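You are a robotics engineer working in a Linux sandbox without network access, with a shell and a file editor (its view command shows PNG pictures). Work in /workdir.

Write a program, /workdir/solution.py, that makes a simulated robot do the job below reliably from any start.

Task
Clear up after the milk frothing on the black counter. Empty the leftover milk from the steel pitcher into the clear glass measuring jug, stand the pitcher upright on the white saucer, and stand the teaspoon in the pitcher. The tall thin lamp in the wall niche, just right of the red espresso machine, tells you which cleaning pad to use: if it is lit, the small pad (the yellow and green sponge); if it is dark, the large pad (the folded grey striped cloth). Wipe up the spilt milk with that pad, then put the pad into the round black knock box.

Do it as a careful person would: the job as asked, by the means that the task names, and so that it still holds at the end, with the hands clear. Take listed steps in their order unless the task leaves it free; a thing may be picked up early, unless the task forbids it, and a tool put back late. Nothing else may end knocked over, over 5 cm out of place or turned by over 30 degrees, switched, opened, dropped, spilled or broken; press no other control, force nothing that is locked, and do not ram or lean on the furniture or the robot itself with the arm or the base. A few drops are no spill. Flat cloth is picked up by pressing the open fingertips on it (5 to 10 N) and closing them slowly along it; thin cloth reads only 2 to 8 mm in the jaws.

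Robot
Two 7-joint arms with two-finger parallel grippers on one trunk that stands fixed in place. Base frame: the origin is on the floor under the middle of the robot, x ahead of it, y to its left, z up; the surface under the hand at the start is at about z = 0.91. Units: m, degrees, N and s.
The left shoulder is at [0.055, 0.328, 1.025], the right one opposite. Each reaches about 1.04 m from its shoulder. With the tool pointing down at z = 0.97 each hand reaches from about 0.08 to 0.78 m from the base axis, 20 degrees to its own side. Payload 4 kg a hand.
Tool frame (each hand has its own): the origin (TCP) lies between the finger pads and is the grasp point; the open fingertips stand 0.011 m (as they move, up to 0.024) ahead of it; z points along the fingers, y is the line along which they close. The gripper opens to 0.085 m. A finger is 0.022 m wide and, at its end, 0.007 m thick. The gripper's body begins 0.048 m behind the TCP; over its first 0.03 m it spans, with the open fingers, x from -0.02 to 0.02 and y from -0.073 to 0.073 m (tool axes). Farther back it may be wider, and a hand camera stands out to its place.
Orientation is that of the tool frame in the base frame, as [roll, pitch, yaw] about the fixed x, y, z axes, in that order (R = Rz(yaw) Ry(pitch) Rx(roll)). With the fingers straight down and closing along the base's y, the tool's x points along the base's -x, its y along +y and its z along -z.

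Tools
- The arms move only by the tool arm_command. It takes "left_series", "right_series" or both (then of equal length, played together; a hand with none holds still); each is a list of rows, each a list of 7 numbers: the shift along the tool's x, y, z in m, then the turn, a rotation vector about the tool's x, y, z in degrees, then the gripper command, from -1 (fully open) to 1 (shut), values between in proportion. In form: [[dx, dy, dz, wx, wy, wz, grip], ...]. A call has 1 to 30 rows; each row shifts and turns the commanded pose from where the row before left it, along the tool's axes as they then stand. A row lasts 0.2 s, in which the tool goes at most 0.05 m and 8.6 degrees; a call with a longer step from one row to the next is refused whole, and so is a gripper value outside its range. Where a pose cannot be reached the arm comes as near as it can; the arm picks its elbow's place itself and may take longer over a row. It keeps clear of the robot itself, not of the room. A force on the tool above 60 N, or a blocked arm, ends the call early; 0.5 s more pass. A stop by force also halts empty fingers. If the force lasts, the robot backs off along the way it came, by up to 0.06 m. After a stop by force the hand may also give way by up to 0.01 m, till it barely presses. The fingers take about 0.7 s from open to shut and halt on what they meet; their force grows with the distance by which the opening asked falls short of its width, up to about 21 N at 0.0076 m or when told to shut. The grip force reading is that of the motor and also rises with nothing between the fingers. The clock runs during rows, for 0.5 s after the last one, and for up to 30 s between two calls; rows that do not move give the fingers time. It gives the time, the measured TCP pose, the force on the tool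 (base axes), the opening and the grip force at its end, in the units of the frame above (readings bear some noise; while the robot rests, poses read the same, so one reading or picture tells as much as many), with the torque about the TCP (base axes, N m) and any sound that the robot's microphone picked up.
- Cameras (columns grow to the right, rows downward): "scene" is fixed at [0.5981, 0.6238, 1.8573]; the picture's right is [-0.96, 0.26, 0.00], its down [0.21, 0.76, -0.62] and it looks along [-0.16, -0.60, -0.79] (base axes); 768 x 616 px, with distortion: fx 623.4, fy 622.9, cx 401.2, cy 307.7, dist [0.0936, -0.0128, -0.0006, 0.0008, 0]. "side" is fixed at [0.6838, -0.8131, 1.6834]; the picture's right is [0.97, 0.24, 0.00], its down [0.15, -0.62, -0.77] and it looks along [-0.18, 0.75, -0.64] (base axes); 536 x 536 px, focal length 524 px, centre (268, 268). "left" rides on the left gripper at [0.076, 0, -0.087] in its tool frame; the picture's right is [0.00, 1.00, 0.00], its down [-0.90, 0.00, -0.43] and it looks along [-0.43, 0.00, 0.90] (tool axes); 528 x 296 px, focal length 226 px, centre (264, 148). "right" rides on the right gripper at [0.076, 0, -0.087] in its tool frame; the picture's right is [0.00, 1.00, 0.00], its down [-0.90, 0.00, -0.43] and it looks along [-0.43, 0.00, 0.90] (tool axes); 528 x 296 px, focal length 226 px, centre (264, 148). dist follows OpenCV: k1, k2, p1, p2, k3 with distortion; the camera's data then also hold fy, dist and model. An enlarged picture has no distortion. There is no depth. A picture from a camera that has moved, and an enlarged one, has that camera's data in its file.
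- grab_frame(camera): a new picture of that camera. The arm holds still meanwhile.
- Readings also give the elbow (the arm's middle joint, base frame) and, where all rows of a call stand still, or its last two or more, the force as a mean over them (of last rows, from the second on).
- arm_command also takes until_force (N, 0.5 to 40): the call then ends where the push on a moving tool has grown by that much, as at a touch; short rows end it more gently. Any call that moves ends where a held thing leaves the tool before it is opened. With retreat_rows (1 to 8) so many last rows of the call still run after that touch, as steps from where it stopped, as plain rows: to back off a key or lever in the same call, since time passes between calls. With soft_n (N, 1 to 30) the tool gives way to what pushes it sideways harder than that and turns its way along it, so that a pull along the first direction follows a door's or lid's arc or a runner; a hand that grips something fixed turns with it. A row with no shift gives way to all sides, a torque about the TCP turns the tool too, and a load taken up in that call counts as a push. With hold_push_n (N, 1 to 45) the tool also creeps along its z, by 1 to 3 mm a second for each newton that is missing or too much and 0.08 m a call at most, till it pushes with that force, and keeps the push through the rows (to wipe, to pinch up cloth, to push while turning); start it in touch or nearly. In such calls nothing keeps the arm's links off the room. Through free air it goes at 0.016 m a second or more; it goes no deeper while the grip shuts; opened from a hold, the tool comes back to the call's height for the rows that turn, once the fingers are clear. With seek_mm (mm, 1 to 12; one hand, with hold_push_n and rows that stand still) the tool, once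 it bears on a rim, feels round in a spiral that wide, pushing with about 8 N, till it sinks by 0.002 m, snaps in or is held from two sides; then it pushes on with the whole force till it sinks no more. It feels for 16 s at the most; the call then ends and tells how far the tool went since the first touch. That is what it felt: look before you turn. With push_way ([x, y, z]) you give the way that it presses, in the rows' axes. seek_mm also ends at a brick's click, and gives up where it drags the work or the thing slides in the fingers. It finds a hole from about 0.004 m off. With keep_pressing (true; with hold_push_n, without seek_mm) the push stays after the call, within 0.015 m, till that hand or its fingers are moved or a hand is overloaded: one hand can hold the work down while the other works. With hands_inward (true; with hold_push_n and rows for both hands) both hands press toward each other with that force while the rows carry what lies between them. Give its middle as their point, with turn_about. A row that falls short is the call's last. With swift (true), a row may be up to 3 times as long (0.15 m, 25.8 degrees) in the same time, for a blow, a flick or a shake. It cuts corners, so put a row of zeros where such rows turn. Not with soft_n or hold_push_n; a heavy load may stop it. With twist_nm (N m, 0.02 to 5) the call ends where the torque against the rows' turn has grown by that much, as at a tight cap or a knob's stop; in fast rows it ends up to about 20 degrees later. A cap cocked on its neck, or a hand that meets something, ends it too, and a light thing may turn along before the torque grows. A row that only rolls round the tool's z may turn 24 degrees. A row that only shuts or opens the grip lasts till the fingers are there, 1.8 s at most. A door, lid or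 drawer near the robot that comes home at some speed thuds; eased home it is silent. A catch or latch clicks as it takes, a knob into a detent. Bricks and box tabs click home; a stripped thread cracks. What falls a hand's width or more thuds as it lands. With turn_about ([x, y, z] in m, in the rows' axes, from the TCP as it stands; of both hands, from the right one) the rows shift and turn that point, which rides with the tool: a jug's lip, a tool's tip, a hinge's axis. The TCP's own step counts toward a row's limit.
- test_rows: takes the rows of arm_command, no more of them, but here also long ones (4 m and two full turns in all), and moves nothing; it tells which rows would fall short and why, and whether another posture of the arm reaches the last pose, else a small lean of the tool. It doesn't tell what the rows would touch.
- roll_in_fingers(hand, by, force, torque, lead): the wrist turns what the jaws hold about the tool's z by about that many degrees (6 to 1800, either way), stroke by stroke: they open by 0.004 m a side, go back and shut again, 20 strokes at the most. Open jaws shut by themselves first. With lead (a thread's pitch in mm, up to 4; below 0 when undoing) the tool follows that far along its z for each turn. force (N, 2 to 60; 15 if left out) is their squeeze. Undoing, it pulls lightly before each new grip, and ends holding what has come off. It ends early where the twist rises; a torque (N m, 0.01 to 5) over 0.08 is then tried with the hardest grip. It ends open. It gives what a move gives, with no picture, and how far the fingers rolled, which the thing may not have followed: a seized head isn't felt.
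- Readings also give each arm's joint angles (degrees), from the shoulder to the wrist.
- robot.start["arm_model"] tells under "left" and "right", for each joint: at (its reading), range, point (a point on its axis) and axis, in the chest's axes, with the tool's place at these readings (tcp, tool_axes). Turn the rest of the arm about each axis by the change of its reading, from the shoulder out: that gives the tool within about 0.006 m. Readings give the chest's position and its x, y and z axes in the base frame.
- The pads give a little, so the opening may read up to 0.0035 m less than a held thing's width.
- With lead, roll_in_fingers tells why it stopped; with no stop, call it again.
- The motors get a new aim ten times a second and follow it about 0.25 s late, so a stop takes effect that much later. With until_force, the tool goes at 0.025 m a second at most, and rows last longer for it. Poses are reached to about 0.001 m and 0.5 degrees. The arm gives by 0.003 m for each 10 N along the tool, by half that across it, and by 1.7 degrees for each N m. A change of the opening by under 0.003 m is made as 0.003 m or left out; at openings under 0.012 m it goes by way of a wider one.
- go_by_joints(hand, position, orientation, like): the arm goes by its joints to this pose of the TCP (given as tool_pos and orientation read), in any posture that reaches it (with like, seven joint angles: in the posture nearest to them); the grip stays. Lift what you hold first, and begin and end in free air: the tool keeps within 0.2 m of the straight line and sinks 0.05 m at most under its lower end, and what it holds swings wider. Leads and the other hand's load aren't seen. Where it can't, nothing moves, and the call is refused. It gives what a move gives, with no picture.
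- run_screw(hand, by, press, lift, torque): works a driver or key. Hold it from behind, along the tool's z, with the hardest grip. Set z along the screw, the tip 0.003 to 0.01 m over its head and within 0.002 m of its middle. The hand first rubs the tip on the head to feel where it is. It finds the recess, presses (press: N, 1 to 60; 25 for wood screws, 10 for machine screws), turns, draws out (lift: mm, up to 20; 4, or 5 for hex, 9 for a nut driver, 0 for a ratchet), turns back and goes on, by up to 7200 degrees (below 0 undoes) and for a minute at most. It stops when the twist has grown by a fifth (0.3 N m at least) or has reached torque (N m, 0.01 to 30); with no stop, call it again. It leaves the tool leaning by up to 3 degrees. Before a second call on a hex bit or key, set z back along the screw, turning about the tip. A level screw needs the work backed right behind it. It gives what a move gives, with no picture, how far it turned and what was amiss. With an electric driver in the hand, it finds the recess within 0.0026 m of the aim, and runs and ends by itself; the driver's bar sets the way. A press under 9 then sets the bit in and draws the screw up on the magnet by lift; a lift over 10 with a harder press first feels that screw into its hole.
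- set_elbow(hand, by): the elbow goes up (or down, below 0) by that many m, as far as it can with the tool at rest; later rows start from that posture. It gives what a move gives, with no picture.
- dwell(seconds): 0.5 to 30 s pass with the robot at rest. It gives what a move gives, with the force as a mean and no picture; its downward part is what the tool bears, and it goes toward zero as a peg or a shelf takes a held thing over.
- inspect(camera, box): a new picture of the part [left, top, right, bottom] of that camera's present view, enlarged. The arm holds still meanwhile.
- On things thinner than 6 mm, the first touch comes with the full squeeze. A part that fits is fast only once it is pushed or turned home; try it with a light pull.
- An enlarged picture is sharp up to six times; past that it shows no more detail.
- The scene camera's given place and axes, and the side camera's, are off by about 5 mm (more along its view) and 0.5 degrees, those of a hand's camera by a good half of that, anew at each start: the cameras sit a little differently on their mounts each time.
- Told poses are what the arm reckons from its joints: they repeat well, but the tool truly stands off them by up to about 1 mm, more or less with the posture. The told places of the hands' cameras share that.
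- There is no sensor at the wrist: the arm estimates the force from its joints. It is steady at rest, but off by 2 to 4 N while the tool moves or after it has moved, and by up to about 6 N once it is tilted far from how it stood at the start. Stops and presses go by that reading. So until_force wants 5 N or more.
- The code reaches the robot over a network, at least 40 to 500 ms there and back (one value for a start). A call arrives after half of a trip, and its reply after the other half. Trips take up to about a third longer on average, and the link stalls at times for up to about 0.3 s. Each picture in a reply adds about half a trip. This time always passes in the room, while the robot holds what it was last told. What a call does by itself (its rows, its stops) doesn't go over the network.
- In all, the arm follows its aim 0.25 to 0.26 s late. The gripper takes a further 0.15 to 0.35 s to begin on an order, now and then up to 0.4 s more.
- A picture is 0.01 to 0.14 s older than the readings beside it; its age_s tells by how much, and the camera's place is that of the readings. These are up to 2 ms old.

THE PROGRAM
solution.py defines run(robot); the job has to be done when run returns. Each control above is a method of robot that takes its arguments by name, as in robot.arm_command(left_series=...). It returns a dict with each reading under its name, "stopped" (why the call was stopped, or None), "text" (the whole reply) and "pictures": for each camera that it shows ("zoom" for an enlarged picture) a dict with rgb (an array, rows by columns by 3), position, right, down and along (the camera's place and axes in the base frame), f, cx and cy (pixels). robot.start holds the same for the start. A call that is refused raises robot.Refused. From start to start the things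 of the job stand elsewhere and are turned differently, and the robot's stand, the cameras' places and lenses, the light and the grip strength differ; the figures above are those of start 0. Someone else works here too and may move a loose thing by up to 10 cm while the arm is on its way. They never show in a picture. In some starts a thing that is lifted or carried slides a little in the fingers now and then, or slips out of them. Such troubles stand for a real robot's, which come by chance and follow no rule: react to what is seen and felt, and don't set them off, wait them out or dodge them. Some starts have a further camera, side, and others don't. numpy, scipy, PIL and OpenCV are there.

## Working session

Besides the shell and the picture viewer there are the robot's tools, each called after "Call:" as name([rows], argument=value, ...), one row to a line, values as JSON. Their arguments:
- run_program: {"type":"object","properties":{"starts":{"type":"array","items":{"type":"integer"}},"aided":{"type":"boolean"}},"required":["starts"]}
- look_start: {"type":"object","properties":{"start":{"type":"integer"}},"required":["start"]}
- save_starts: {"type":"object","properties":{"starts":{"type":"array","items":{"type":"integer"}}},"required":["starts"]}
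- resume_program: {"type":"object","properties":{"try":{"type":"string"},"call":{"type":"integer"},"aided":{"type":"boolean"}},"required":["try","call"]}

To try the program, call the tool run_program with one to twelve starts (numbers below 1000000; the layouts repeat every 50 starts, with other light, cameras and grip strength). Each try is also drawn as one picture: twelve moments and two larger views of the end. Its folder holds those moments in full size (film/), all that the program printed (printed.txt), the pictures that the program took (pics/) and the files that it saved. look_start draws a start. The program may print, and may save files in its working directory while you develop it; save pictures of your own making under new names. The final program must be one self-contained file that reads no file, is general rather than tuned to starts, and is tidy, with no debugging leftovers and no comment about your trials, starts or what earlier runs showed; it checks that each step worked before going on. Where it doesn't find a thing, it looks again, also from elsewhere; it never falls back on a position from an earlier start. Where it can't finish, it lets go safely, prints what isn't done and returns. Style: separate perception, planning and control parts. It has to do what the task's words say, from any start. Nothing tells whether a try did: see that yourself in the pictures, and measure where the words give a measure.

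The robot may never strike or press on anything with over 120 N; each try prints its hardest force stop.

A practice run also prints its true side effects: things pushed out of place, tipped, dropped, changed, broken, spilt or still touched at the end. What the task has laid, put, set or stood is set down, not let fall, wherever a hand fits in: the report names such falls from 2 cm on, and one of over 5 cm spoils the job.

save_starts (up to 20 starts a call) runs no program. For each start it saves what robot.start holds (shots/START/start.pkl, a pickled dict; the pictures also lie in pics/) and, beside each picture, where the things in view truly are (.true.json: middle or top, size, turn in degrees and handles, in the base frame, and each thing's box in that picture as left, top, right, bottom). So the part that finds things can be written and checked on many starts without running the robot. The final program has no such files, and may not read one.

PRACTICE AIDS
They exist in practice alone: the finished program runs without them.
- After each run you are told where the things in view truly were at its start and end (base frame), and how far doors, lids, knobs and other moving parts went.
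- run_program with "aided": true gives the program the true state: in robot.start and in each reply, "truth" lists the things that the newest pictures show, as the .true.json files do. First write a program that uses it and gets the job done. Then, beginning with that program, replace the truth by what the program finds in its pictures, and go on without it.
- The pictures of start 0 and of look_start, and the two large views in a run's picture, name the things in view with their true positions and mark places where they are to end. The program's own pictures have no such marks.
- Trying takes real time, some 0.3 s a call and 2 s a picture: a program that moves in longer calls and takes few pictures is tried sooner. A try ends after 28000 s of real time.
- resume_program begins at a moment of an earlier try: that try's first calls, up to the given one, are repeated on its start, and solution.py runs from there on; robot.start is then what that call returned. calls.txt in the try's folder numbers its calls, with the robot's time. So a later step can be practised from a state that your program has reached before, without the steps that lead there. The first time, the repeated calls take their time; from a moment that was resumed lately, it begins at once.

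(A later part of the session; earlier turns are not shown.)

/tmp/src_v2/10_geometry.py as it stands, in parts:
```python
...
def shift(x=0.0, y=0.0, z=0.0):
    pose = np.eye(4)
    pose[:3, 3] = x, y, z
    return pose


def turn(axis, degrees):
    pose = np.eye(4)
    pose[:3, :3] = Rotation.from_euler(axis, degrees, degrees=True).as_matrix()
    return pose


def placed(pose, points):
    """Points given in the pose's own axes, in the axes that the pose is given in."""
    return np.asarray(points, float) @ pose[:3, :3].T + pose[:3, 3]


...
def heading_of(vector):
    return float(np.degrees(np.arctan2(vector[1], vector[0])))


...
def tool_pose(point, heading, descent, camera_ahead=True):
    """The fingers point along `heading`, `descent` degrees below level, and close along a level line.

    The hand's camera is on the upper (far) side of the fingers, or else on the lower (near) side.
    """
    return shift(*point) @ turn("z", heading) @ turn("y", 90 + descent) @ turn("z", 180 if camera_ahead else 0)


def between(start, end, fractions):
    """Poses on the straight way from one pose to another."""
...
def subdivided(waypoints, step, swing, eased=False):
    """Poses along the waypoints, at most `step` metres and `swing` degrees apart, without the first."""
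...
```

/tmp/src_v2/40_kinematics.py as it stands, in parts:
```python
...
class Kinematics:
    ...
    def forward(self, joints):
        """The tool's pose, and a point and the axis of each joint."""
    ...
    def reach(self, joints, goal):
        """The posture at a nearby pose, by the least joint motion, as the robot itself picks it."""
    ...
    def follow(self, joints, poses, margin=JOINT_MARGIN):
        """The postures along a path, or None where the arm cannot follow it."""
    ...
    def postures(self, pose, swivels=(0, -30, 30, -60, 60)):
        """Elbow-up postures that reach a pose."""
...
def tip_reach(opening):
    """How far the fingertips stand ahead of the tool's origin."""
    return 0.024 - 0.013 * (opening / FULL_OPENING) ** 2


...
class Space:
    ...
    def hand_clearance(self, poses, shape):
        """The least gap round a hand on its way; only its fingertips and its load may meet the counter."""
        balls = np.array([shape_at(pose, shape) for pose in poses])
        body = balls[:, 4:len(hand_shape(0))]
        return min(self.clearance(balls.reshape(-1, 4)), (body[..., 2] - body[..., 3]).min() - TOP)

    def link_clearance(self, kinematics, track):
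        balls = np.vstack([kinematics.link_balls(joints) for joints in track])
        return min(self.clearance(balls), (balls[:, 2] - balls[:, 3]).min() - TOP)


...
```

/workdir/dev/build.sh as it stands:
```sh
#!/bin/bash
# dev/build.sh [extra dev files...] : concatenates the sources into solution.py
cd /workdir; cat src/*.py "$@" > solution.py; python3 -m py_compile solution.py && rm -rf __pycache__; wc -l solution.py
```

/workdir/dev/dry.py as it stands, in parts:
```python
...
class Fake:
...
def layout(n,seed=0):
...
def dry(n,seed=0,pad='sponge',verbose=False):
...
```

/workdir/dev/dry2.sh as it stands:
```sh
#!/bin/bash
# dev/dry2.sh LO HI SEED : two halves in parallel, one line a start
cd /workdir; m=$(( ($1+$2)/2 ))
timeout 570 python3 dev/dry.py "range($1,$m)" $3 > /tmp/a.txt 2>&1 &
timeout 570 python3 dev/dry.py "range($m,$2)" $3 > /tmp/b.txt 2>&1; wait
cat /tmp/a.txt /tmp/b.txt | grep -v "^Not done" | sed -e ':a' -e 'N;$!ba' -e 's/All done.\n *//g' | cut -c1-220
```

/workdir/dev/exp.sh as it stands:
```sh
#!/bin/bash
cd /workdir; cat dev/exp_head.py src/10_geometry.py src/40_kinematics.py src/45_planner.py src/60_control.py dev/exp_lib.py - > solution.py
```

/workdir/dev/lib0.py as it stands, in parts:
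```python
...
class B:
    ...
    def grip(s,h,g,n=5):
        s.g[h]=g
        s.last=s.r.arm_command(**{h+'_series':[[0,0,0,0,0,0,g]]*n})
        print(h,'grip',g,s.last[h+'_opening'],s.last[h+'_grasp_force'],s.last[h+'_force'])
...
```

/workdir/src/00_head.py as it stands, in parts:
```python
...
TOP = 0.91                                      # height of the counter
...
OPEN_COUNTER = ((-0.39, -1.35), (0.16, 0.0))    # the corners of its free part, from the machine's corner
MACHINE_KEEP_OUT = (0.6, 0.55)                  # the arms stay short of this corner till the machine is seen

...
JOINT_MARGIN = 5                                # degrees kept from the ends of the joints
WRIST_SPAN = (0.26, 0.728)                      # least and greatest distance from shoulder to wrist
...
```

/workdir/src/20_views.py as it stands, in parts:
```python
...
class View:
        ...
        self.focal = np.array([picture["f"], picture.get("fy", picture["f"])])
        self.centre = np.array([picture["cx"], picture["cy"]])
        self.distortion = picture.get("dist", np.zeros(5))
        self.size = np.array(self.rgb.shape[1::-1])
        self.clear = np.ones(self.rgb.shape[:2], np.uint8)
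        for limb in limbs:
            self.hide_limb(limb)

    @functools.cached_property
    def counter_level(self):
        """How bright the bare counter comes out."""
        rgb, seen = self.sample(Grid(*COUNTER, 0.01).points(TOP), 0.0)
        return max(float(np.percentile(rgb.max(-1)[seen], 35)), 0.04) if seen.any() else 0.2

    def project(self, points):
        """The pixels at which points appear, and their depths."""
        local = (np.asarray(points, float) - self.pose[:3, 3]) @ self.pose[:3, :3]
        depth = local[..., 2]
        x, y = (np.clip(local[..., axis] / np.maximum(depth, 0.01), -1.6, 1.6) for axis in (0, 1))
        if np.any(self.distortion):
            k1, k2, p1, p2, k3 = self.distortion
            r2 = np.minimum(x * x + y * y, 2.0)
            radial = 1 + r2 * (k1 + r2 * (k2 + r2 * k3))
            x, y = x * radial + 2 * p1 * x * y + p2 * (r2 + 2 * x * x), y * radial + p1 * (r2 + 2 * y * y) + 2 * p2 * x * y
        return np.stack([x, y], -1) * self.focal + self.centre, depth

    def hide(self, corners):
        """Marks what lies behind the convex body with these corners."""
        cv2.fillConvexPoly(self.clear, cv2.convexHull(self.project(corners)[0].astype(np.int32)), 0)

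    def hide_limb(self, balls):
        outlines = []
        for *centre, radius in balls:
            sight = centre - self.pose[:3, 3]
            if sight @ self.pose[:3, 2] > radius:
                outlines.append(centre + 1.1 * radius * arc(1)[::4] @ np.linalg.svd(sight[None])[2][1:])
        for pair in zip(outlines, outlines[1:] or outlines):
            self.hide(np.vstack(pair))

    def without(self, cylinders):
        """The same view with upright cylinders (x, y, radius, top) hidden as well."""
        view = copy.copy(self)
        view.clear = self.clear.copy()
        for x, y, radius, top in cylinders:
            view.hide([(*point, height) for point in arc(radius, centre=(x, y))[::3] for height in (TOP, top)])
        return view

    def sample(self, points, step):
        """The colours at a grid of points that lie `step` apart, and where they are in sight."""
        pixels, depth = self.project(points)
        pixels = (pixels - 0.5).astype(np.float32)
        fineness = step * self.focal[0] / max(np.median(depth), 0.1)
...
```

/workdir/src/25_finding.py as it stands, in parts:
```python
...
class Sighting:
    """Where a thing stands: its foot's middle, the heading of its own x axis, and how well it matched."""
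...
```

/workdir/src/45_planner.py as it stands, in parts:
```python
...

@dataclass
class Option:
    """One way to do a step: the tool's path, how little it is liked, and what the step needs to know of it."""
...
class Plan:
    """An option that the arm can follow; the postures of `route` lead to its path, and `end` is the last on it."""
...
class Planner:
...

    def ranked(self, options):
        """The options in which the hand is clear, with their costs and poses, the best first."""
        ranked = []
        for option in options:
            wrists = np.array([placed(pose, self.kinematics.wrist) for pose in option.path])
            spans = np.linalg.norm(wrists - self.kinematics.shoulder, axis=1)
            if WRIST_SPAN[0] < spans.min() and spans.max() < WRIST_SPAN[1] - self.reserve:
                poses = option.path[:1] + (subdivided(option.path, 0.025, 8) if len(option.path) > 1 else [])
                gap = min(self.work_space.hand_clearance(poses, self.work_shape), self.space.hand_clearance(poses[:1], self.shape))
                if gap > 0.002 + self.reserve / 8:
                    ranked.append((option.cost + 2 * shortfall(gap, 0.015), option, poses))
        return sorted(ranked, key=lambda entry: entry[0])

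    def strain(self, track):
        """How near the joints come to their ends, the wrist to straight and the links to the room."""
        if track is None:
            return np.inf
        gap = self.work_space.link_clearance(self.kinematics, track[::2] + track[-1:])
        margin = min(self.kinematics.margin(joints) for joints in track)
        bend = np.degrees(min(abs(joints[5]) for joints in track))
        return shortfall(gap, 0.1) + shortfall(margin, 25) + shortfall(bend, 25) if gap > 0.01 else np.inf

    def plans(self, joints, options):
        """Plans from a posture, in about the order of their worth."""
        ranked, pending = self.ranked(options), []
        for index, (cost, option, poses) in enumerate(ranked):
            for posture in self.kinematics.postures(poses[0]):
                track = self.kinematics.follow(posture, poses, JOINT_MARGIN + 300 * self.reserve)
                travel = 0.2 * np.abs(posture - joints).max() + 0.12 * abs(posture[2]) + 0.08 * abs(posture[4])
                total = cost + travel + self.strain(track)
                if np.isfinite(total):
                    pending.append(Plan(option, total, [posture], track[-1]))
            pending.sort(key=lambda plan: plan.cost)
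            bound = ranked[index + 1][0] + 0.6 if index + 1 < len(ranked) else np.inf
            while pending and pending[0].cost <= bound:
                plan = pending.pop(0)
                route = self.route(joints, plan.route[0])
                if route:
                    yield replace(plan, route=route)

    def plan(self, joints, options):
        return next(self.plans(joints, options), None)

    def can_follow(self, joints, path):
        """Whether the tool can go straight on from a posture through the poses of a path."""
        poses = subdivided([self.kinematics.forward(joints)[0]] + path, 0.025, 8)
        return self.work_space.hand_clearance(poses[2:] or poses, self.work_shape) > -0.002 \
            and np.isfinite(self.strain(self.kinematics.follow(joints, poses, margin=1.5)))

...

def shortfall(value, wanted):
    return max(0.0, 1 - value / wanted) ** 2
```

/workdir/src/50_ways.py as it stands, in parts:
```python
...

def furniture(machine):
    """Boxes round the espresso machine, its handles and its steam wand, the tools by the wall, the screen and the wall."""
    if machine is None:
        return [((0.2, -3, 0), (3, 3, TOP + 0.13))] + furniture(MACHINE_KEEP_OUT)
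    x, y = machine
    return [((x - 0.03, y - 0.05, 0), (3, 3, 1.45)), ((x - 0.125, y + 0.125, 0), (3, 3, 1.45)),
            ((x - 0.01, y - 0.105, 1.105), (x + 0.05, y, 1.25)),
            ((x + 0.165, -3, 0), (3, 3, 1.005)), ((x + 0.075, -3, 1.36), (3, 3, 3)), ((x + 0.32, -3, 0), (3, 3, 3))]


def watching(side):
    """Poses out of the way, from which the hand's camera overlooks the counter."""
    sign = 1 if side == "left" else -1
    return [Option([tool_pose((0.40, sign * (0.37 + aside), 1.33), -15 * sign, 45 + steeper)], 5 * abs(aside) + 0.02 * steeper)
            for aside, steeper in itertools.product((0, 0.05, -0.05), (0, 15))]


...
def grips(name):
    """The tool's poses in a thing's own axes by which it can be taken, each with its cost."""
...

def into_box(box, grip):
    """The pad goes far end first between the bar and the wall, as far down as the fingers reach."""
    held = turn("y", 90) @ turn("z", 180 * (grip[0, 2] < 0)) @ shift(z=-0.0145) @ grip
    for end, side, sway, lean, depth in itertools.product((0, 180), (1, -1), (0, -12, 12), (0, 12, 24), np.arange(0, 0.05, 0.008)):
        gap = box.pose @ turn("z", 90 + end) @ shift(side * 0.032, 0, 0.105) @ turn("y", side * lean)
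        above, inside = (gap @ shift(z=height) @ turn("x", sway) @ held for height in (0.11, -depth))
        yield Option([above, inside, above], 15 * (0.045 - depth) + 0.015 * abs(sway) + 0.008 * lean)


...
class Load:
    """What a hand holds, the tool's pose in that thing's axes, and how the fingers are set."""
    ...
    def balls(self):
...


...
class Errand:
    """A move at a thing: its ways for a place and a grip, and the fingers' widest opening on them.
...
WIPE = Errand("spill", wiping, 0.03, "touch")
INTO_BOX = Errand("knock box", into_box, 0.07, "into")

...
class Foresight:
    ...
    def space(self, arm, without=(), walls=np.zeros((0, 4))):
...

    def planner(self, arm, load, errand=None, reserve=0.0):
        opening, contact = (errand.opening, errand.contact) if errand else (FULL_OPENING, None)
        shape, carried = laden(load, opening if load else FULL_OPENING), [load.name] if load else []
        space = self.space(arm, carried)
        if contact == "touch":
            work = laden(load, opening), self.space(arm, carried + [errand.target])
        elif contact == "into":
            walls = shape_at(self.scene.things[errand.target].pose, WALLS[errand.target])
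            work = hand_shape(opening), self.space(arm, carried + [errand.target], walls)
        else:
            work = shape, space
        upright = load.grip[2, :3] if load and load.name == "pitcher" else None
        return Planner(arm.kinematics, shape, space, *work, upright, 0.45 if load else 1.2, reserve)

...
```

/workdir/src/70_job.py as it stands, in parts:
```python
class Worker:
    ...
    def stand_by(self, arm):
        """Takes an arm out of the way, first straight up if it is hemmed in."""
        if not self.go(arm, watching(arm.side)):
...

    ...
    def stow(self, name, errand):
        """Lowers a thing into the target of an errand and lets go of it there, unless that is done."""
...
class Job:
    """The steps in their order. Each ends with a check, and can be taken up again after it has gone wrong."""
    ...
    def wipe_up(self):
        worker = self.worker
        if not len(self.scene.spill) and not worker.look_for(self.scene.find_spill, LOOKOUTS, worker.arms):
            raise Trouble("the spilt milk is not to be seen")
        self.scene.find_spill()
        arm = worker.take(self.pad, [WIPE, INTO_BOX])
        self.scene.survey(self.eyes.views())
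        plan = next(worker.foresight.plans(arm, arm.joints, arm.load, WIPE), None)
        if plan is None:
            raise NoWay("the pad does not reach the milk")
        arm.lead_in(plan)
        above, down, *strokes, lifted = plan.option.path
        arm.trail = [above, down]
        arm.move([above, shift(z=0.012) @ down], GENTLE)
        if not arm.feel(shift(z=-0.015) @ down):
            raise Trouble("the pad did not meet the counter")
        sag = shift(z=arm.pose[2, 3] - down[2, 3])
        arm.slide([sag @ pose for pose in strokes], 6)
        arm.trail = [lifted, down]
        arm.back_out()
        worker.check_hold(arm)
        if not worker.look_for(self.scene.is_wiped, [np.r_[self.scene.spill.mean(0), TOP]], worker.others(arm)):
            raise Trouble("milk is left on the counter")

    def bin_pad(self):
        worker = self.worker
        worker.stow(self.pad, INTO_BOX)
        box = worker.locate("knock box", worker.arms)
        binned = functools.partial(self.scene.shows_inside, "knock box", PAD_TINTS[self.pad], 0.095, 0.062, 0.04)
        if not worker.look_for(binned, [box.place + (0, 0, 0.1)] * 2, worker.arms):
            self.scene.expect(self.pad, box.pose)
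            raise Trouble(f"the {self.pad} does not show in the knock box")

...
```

```bash
cd /workdir && cat > dev/ed.py <<'E'
def sub(p,pairs):
    p='/workdir/'+p; s=open(p).read()
    for a,b in pairs:
        assert s.count(a)==1,(p,a[:60],s.count(a)); s=s.replace(a,b)
    open(p,'w').write(s)
def cut(p,a,b,new):
    p='/workdir/'+p; s=open(p).read(); i=s.index(a); j=s.index(b,i) if b else len(s); open(p,'w').write(s[:i]+new+s[j:])
E
python3 - <<'E'
exec(open('/workdir/dev/ed.py').read())
cut('src/45_planner.py','    def ranked(self','    def strain(self','''    def tightness(self, path):
        """How near the hand comes to what it should miss on a path; infinite where it cannot go there."""
        wrists = np.array([placed(pose, self.kinematics.wrist) for pose in path])
        spans = np.linalg.norm(wrists - self.kinematics.shoulder, axis=1)
        if spans.min() < WRIST_SPAN[0] or spans.max() > WRIST_SPAN[1] - self.reserve:
            return np.inf
        least = 0.002 + self.reserve / 8
        if self.work_space.hand_clearance(path, self.work_shape) < least:
            return np.inf
        gap = min(self.work_space.hand_clearance(traced(path), self.work_shape), self.space.hand_clearance(path[:1], self.shape))
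        return 2 * shortfall(gap, 0.015) if gap > least else np.inf

''')
cut('src/45_planner.py','    def plans(self','    def plan(self','''    def ends(self, joints, option):
        """Plans for an option that have only their first posture for a route."""
        cost = option.cost + self.tightness(option.path)
        for posture in self.kinematics.postures(option.path[0]) if np.isfinite(cost) else []:
            track = self.kinematics.follow(posture, traced(option.path), JOINT_MARGIN + 300 * self.reserve)
            travel = 0.2 * np.abs(posture - joints).max() + 0.12 * abs(posture[2]) + 0.08 * abs(posture[4])
            total = cost + travel + self.strain(track)
            if np.isfinite(total):
                yield Plan(option, total, [posture], track[-1])

    def plans(self, joints, options):
        """Plans from a posture, in about the order of their worth."""
        options, pending = sorted(options, key=lambda option: option.cost), []
        for option, bound in zip(options, [later.cost + 0.6 for later in options[1:]] + [np.inf]):
            pending = sorted([*pending, *self.ends(joints, option)], key=lambda plan: plan.cost)
            while pending and pending[0].cost <= bound:
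                plan = pending.pop(0)
                route = self.route(joints, plan.route[0])
                if route:
                    yield replace(plan, route=route)

''')
sub('src/45_planner.py',[('''        poses = subdivided([self.kinematics.forward(joints)[0]] + path, 0.025, 8)
''','''        poses = traced([self.kinematics.forward(joints)[0]] + path)[1:]
'''),('''def shortfall(''','''def traced(path):
    """The poses at which a path is checked."""
    return path[:1] + (subdivided(path, 0.025, 8) if len(path) > 1 else [])


def shortfall('''),
('''        for posture in self.kinematics.postures(option.path[0]) if np.isfinite(cost) else []:
            track = self.kinematics.follow(posture, traced(option.path), JOINT''','''        if not np.isfinite(cost):
            return
        poses = traced(option.path)
        for posture in self.kinematics.postures(poses[0]):
            track = self.kinematics.follow(posture, poses, JOINT''')])
cut('src/50_ways.py','def into_box(','@dataclass\nclass Load','''@functools.cache
def sponge_slots():
    """Where the sponge fits, on end, between the knock box's bar and its wall: its poses over and in it, and a cost."""
    edges = np.array([(x, y, z) for x in np.linspace(-0.045, 0.045, 13) for y in (-0.03, 0.03) for z in (0, 0.029)])
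    slots = []
    for side, twist, lean, sway in itertools.product((1, -1), (0, -12, 12), (0, 12, 24), (0, -12, 12, -24, 24)):
        gap = turn("z", 90) @ shift(side * 0.031, 0, 0.105) @ turn("z", twist) @ turn("y", side * lean)
        on_end = turn("x", sway) @ turn("y", 90) @ shift(z=-0.0145)
        room = np.inf
        for depth in np.arange(-0.042, 0.045, 0.007):
            x, y, z = placed(gap @ shift(z=-depth) @ on_end, edges).T
            room = min(room, np.where(z < 0.12, 0.065 - np.hypot(x, y), np.inf).min(), np.hypot(y, z - 0.1).min() - 0.009)
            if room > -0.002 and depth > -0.025:
                cost = 15 * (0.045 - depth) + 0.008 * (abs(sway) + abs(twist) + lean) + shortfall(room, 0.006)
                slots.append((gap @ shift(z=0.11) @ on_end, gap @ shift(z=-depth) @ on_end, cost))
    return slots


def sponge_into_box(box, grip):
    """The sponge goes in far end first, as far down as the fingers reach."""
    held = turn("z", 180 * (grip[0, 2] < 0)) @ grip
    for axes in (box.pose, box.pose @ turn("z", 180)):
        for above, inside, cost in sponge_slots():
            yield Option([axes @ pose @ held for pose in (above, inside, above)], cost)


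def cloth_into_box(box, _):
    """The cloth hangs from the fingertips, which dip in between the bar and the wall."""
    for end, side, lean, sway, depth in itertools.product((0, 180), (1, -1), (0, -15, 15), (0, -20, 20, -40, 40), (0.03, 0.02, 0.01)):
        tips = box.pose @ turn("z", end) @ shift(0, side * 0.035, 0.12 - depth) @ turn("x", lean) @ turn("y", sway)
        inside = tips @ tool_pose((0, 0, tip_reach(0)), 0, 90)
        above = shift(z=0.1 + depth) @ inside
        yield Option([above, inside, above], 15 * (0.03 - depth) + 0.015 * abs(lean) + 0.01 * abs(sway))


''')
sub('src/50_ways.py',[('INTO_BOX = Errand("knock box", into_box, 0.07, "into")','INTO_BOX = {"sponge": Errand("knock box", sponge_into_box, 0.07, "into"), "cloth": Errand("knock box", cloth_into_box, 0.03, "into")}'),
('upright, 0.45 if load else 1.2, reserve)','upright, 1.2 if upright is None else 0.45, reserve)')])
sub('src/70_job.py',[('[WIPE, INTO_BOX])','[WIPE, INTO_BOX[self.pad]])'),('worker.stow(self.pad, INTO_BOX)','worker.stow(self.pad, INTO_BOX[self.pad])')])
E
python3 - <<'E'
import sys; sys.argv=['x']
exec(open('/workdir/dev/dry.py').read().split("if __name__")[0])
S=sponge_slots(); print(len(S),np.percentile([s[2] for s in S],[0,10,50,100]))
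E
time python3 dev/dry.py "[5,7,0,1]"
```

```text
536 [0.045  0.6477 1.4873 2.9424]
5 0: All done.
    cpu 4 sim 161 r0.7/1 r0.5/1 r0.5/1 r0.2/1 r0.7/2 l0.5/1 l0.4/1 l2.6/2[1.8]
7 0: wipe_up: no arm has a way to the sponge
Not done: wipe up the spilt milk; put the pad into the knock box
    cpu 165 sim 138 r1.7/1[0.6] r0.8/1 r0.5/4 r0.4/1 r0.7/2
0 0: All done.
    cpu 7 sim 188 r1.6/1[0.6] r0.7/1 r0.5/1 r0.4/1 r0.7/2 l0.8/1[0.4] l0.3/1 l1.5/2[0.7]
1 0: All done.
    cpu 13 sim 218 r0.7/1 l0.9/3 l0.5/2 l0.5/1 r0.4/1 r0.7/2 l0.9/1[0.4] l0.3/1 l1.3/2[0.6]
real	3m10.061s
user	3m9.607s
sys	0m0.104s
```

```bash
cd /workdir && cat > /tmp/b.py <<'E'
import sys; sys.argv=['x']
exec(open('/workdir/dev/dry.py').read().split("if __name__")[0])
n=7
T,spill,machine=layout(n); robot=Fake(n); job=Job(robot); sc=job.scene; w=job.worker; sc.machine=machine
for a in w.arms: w.stand_by(a)
for k,v in T.items(): sc.things[k]=Sighting(np.r_[v[:2],TOP],v[2],1.)
arm=w.left; E=INTO_BOX['sponge']; print(machine)
for i in range(8):
    g=grips('sponge')[i][0]; L=Load('sponge',g); P=w.foresight.planner(arm,L,E,.008); R=[]
    for x in sponge_into_box(sc.things['knock box'],g):
        if max(np.linalg.norm(placed(p,arm.kinematics.wrist)-arm.kinematics.shoulder) for p in x.path)>.72: continue
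        ps=between(x.path[0],x.path[1],np.linspace(0,1,6)); S=P.work_space
        parts=[replace(S,boxes=[S.boxes[0]],balls=S.balls[:1]).hand_clearance(ps,P.work_shape),replace(S,boxes=[S.boxes[2]],balls=S.balls[:1]).hand_clearance(ps,P.work_shape),replace(S,boxes=[S.boxes[1]],balls=S.balls[:1]).hand_clearance(ps,P.work_shape),replace(S,boxes=[S.boxes[-1]]).hand_clearance(ps,P.work_shape),P.space.hand_clearance(ps[:1],P.shape)]
        R.append((min(parts),x.cost,np.round(parts,3),heading_of(x.path[1][:2,2]),x.path[1][:3,3],x))
    R.sort(key=lambda r:-r[0]); r=R[0]; print(i,len(R),sum(r[0]>.003 for r in R),'%.2f'%r[1],r[2],'hd %.0f'%r[3],r[4],[ (np.degrees(q).round().astype(int).tolist(),round(P.work_space.link_clearance(P.kinematics,[q]),3)) for q in P.kinematics.postures(r[5].path[0])][:1])
E
time python3 /tmp/b.py
```

```text
[0.7363 0.6267]
0 179 0 2.85 [-0.004  0.028  0.061  0.005 -0.004] hd -36 [0.6731 0.5493 1.0528] [([-47, 35, 0, 69, 118, -77, 112], 0.069)]
1 179 0 2.85 [-0.004  0.028  0.077  0.005 -0.004] hd -36 [0.6731 0.5493 1.0528] [([-47, 35, 0, 70, 118, -77, -68], 0.069)]
2 199 0 2.81 [-0.004  0.028  0.055 -0.001 -0.004] hd -38 [0.6757 0.5478 1.0422] [([-50, 39, 0, 73, 108, -81, 121], 0.068)]
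3 199 0 2.81 [-0.004  0.028  0.071 -0.001 -0.004] hd -38 [0.6757 0.5478 1.0422] [([-50, 39, 0, 73, 108, -81, -59], 0.068)]
4 249 0 1.98 [-0.005  0.015  0.05   0.005 -0.004] hd -40 [0.6794 0.545  1.0497] [([-47, 39, 0, 69, 110, -80, 118], 0.068)]
5 249 0 1.98 [-0.005  0.015  0.073  0.005 -0.004] hd -40 [0.6794 0.545  1.0497] [([-47, 39, 0, 69, 110, -80, -62], 0.068)]
6 289 0 2.85 [-0.005  0.027  0.029 -0.004 -0.004] hd -42 [0.6765 0.5495 1.0404] [([-52, 49, 0, 75, 92, -93, 135], 0.068)]
7 289 0 2.85 [-0.005  0.027  0.063 -0.004 -0.004] hd -42 [0.6765 0.5495 1.0404] [([-52, 49, 0, 75, 92, -93, -45], 0.068)]
real	0m5.528s
user	0m4.839s
sys	0m0.601s
```

```bash
cd /workdir && python3 - <<'E'
exec(open('/workdir/dev/ed.py').read())
cut('src/50_ways.py','def furniture(','def watching(','''def furniture(machine):
    """Boxes round what is fixed in the room, by their low and high corners."""
    if machine is None:
        return [((0.2, -3, 0), (3, 3, TOP + 0.13))] + furniture(MACHINE_KEEP_OUT)
    x, y = machine
    return [((x - 0.015, y - 0.02, 0), (3, 3, 1.45)),               # the espresso machine
            ((x - 0.05, y - 0.04, 1.29), (3, 3, 1.45)),             # its knobs
            ((x - 0.125, y + 0.125, 0), (3, 3, 1.45)),              # the handles of its filters
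            ((x - 0.01, y - 0.105, 1.105), (x + 0.06, y, 1.29)),    # its steam wand
            ((x + 0.165, -3, 0), (3, 3, 1.005)),                    # the row of tools by the wall
            ((x + 0.075, -3, 1.36), (3, 3, 3)),                     # the screen
            ((x + 0.32, -3, 0), (3, 3, 3))]                         # the wall


''')
sub('src/00_head.py',[('MACHINE_KEEP_OUT = (0.6, 0.55) ','MACHINE_KEEP_OUT = (0.6, 0.53) ')])
E
(dev/dry2.sh 0 20 0; ) 2>&1 | cut -c1-150
```

```text
0 0: cpu 8 sim 188 r1.6/1[0.6] r0.7/1 r0.5/1 r0.4/1 r0.7/2 l0.8/1[0.4] l0.3/1 l1.5/2[0.7]
1 0: cpu 13 sim 218 r0.7/1 l0.9/3 l0.5/2 l0.5/1 r0.4/1 r0.7/2 l0.9/1[0.4] l0.3/1 l1.3/2[0.6]
2 0: cpu 7 sim 195 r0.5/1 r0.8/5 r0.5/1 r0.2/1 r0.7/2 l0.6/1[0.2] l0.6/1 l1.1/2[0.7]
3 0: cpu 6 sim 181 r0.9/2 r0.5/2 r0.4/1 r0.4/1 r0.7/2 l1.4/1[0.6] l0.3/1 l1.3/2[0.8]
4 0: cpu 6 sim 182 r0.8/2 r0.5/1 r0.3/2 r0.3/1 r0.7/2 l0.9/1[0.2] l0.4/1 l1.5/2[0.8]
5 0: cpu 5 sim 161 r0.7/1 r0.5/1 r0.5/1 r0.2/1 r0.7/2 l0.5/1 l0.4/1 l2.6/2[1.8]
6 0: cpu 7 sim 175 r0.6/4 r0.6/2 r0.5/2 r0.3/1 r0.7/2 l0.7/1[0.2] l0.5/1 l1.3/2[0.6]
7 0: cpu 7 sim 192 r1.7/1[0.6] r0.8/1 r0.5/4 r0.4/1 r0.7/2 l1.3/1[0.4] l0.5/1 l3.3/2[2.2]
8 0: cpu 13 sim 207 r0.3/1 r1.1/4 r0.5/1 r0.8/5 r0.8/1 r0.7/2 l0.9/1[0.4] l0.5/1 l1.2/2[0.7]
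9 0: cpu 17 sim 217 r0.3/1 l0.8/3 l0.4/1 l0.5/1 r0.5/1 r0.7/2 l0.5/1 l0.3/1 l1.5/2[0.4]
10 0: cpu 14 sim 215 r1.1/4[0.2] r0.5/2 r0.5/2 r0.5/1[0.2] r0.9/1[0.2] r0.9/2 l1.3/1[0.6] l0.5/1 l1.3/2[0.8]
11 0: cpu 7 sim 182 r0.5/4 r0.5/2 r0.5/2 r0.3/1 r0.7/2 l0.9/1[0.4] l0.4/1 l1.5/2[0.7]
12 0: cpu 9 sim 195 l0.6/4 l0.6/5 l0.5/1 r0.4/1 r0.7/2 l0.6/1 l0.3/1 l1.5/2[0.4]
13 0: cpu 7 sim 183 r1.0/2 r0.5/2 r0.5/2 r0.3/1 r0.6/2 l0.6/1 l0.3/1 l1.4/2[0.4]
14 0: cpu 14 sim 220 r0.6/1 r0.6/5 r0.6/2 r0.4/1 r1.0/1[0.2] r1.0/2 l1.3/1[0.4] l0.6/1 l3.4/1[2.2]
15 0: cpu 7 sim 193 r1.8/2[0.6] r0.6/4 r0.5/1 r0.3/1 r0.7/2 l0.8/1[0.2] l0.3/1 l1.6/1[0.7]
16 0: cpu 4 sim 174 l1.6/2[0.4] l0.6/1 l0.5/2 r0.4/1 r0.7/2 l0.7/1[0.4] l0.4/1 l1.3/2[0.7]
17 0: cpu 13 sim 213 r0.3/1 r1.4/1[0.6] r0.5/1 r0.5/1 r1.0/1[0.2] r0.8/2 l1.2/1[0.6] l0.6/1 l1.4/2[0.7]
18 0: cpu 5 sim 185 r0.9/2 r0.6/2 r0.4/2 r0.4/1 r0.7/2 l0.5/1 l0.3/1 l0.9/4[0.4]
19 0: cpu 5 sim 194 r1.1/4 r0.6/1 r0.5/1 r0.4/1 r0.7/2 r1.0/1[0.4] r0.5/2 r1.1/2[0.7]
```

```bash
cd /workdir && (dev/dry2.sh 20 40 0; ) 2>&1 | cut -c1-150
```

```text
20 0: cpu 6 sim 188 r0.6/2 r0.9/3 r0.5/1 r0.5/1 r0.6/2 l1.3/1[0.6] l0.4/1 l1.3/1[0.8]
21 0: cpu 29 sim 215 r0.3/1 r0.8/3 r0.5/1 r0.3/1 r0.4/1 r0.6/2 l0.5/1 l0.6/1 l1.3/2[0.8]
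22 0: cpu 7 sim 176 r1.0/4 r0.6/1 r0.4/1 r0.3/1 r0.8/2 l0.4/1 l0.4/1 l2.1/2[1.6]
23 0: cpu 14 sim 201 r0.5/1 r0.6/6 r0.6/1 r0.3/1 r0.6/2 l0.7/1 l1.2/2 l1.0/2[0.4]
24 0: cpu 29 sim 206 r0.3/1 r2.2/4[0.6] r0.8/1 r0.3/2 r0.3/1 r0.7/2[0.1] l0.8/2 l0.4/1 l1.1/2[0.4]
25 0: cpu 16 sim 204 r0.4/1 l0.8/3 l0.4/1 l0.5/1 r0.3/1 r0.7/2 l0.6/1 l0.5/1 l1.5/3[0.7]
26 0: cpu 9 sim 204 r0.6/2 r0.5/6 r0.6/1 r0.4/1 r0.7/2 l0.9/1[0.4] l0.4/1 l1.5/1[0.7]
27 0: cpu 7 sim 178 r0.9/4 r0.4/1 r0.5/1 r0.4/1 r0.7/2 l0.5/1 l0.4/1 l1.0/4[0.4]
28 0: cpu 6 sim 195 r0.5/1 r0.6/5 r0.5/1 r0.4/1 r0.6/2 l1.0/1[0.6] l0.4/1 l1.5/3[0.7]
29 0: cpu 8 sim 177 l0.9/3 l0.5/1 l0.3/2 r0.6/1 r0.7/2 l1.2/1[0.4] l0.4/1 l1.1/2[0.7]
30 0: cpu 5 sim 171 r0.8/2 r0.7/1 r0.4/2 r0.2/1 r0.7/2 l0.8/1 l0.4/1 l1.0/2[0.7]
31 0: cpu 18 sim 230 r0.3/1 r1.1/4 r0.6/1 r0.3/1 r0.4/2 r0.7/2 l0.5/1 l0.4/2 l1.5/2[0.7]
32 0: cpu 8 sim 198 r0.9/2 r0.7/5 r0.6/5 r0.3/1 r0.7/2 l0.9/1[0.2] l0.3/1 l1.1/2[0.7]
33 0: cpu 10 sim 183 r1.3/4[0.4] r0.8/2 r0.6/2 r0.4/1 r0.7/2 l1.0/2[0.2] l0.4/1 l1.2/2[0.7]
34 0: cpu 6 sim 186 r1.5/4 r0.5/2 r0.5/2 r0.3/1 r0.6/2 l1.0/1[0.4] l0.5/1 l1.4/2[0.7]
35 0: cpu 7 sim 171 r1.5/2[0.6] r0.5/1 r0.6/1 r0.3/1 r0.7/2 l0.9/1[0.4] l0.3/1 l1.1/2[0.8]
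36 0: cpu 6 sim 189 r1.7/2[0.4] r0.6/1 r0.3/2 r0.7/1[0.2] r0.8/1 l0.9/1[0.6] l0.6/1 l1.4/2[0.8]
37 0: cpu 8 sim 198 r0.5/1 r0.6/5 r0.6/1 r0.7/1[0.2] r0.8/2 l0.8/2[0.2] l0.6/1 l1.4/3[0.7]
38 0: cpu 15 sim 217 r0.3/1 r1.0/3 r0.6/2 r0.6/1 r0.4/1 r0.7/2 l0.5/1 l0.4/1 l0.8/2[0.4]
39 0: cpu 8 sim 175 l1.4/2[0.4] l0.4/1 l0.5/2 r0.3/1 r0.7/2[0.1] l0.5/1 l0.5/1 l0.8/2[0.4]
```

```bash
cd /workdir && dev/build.sh dev/debug.py
```

```text
1920 solution.py
```

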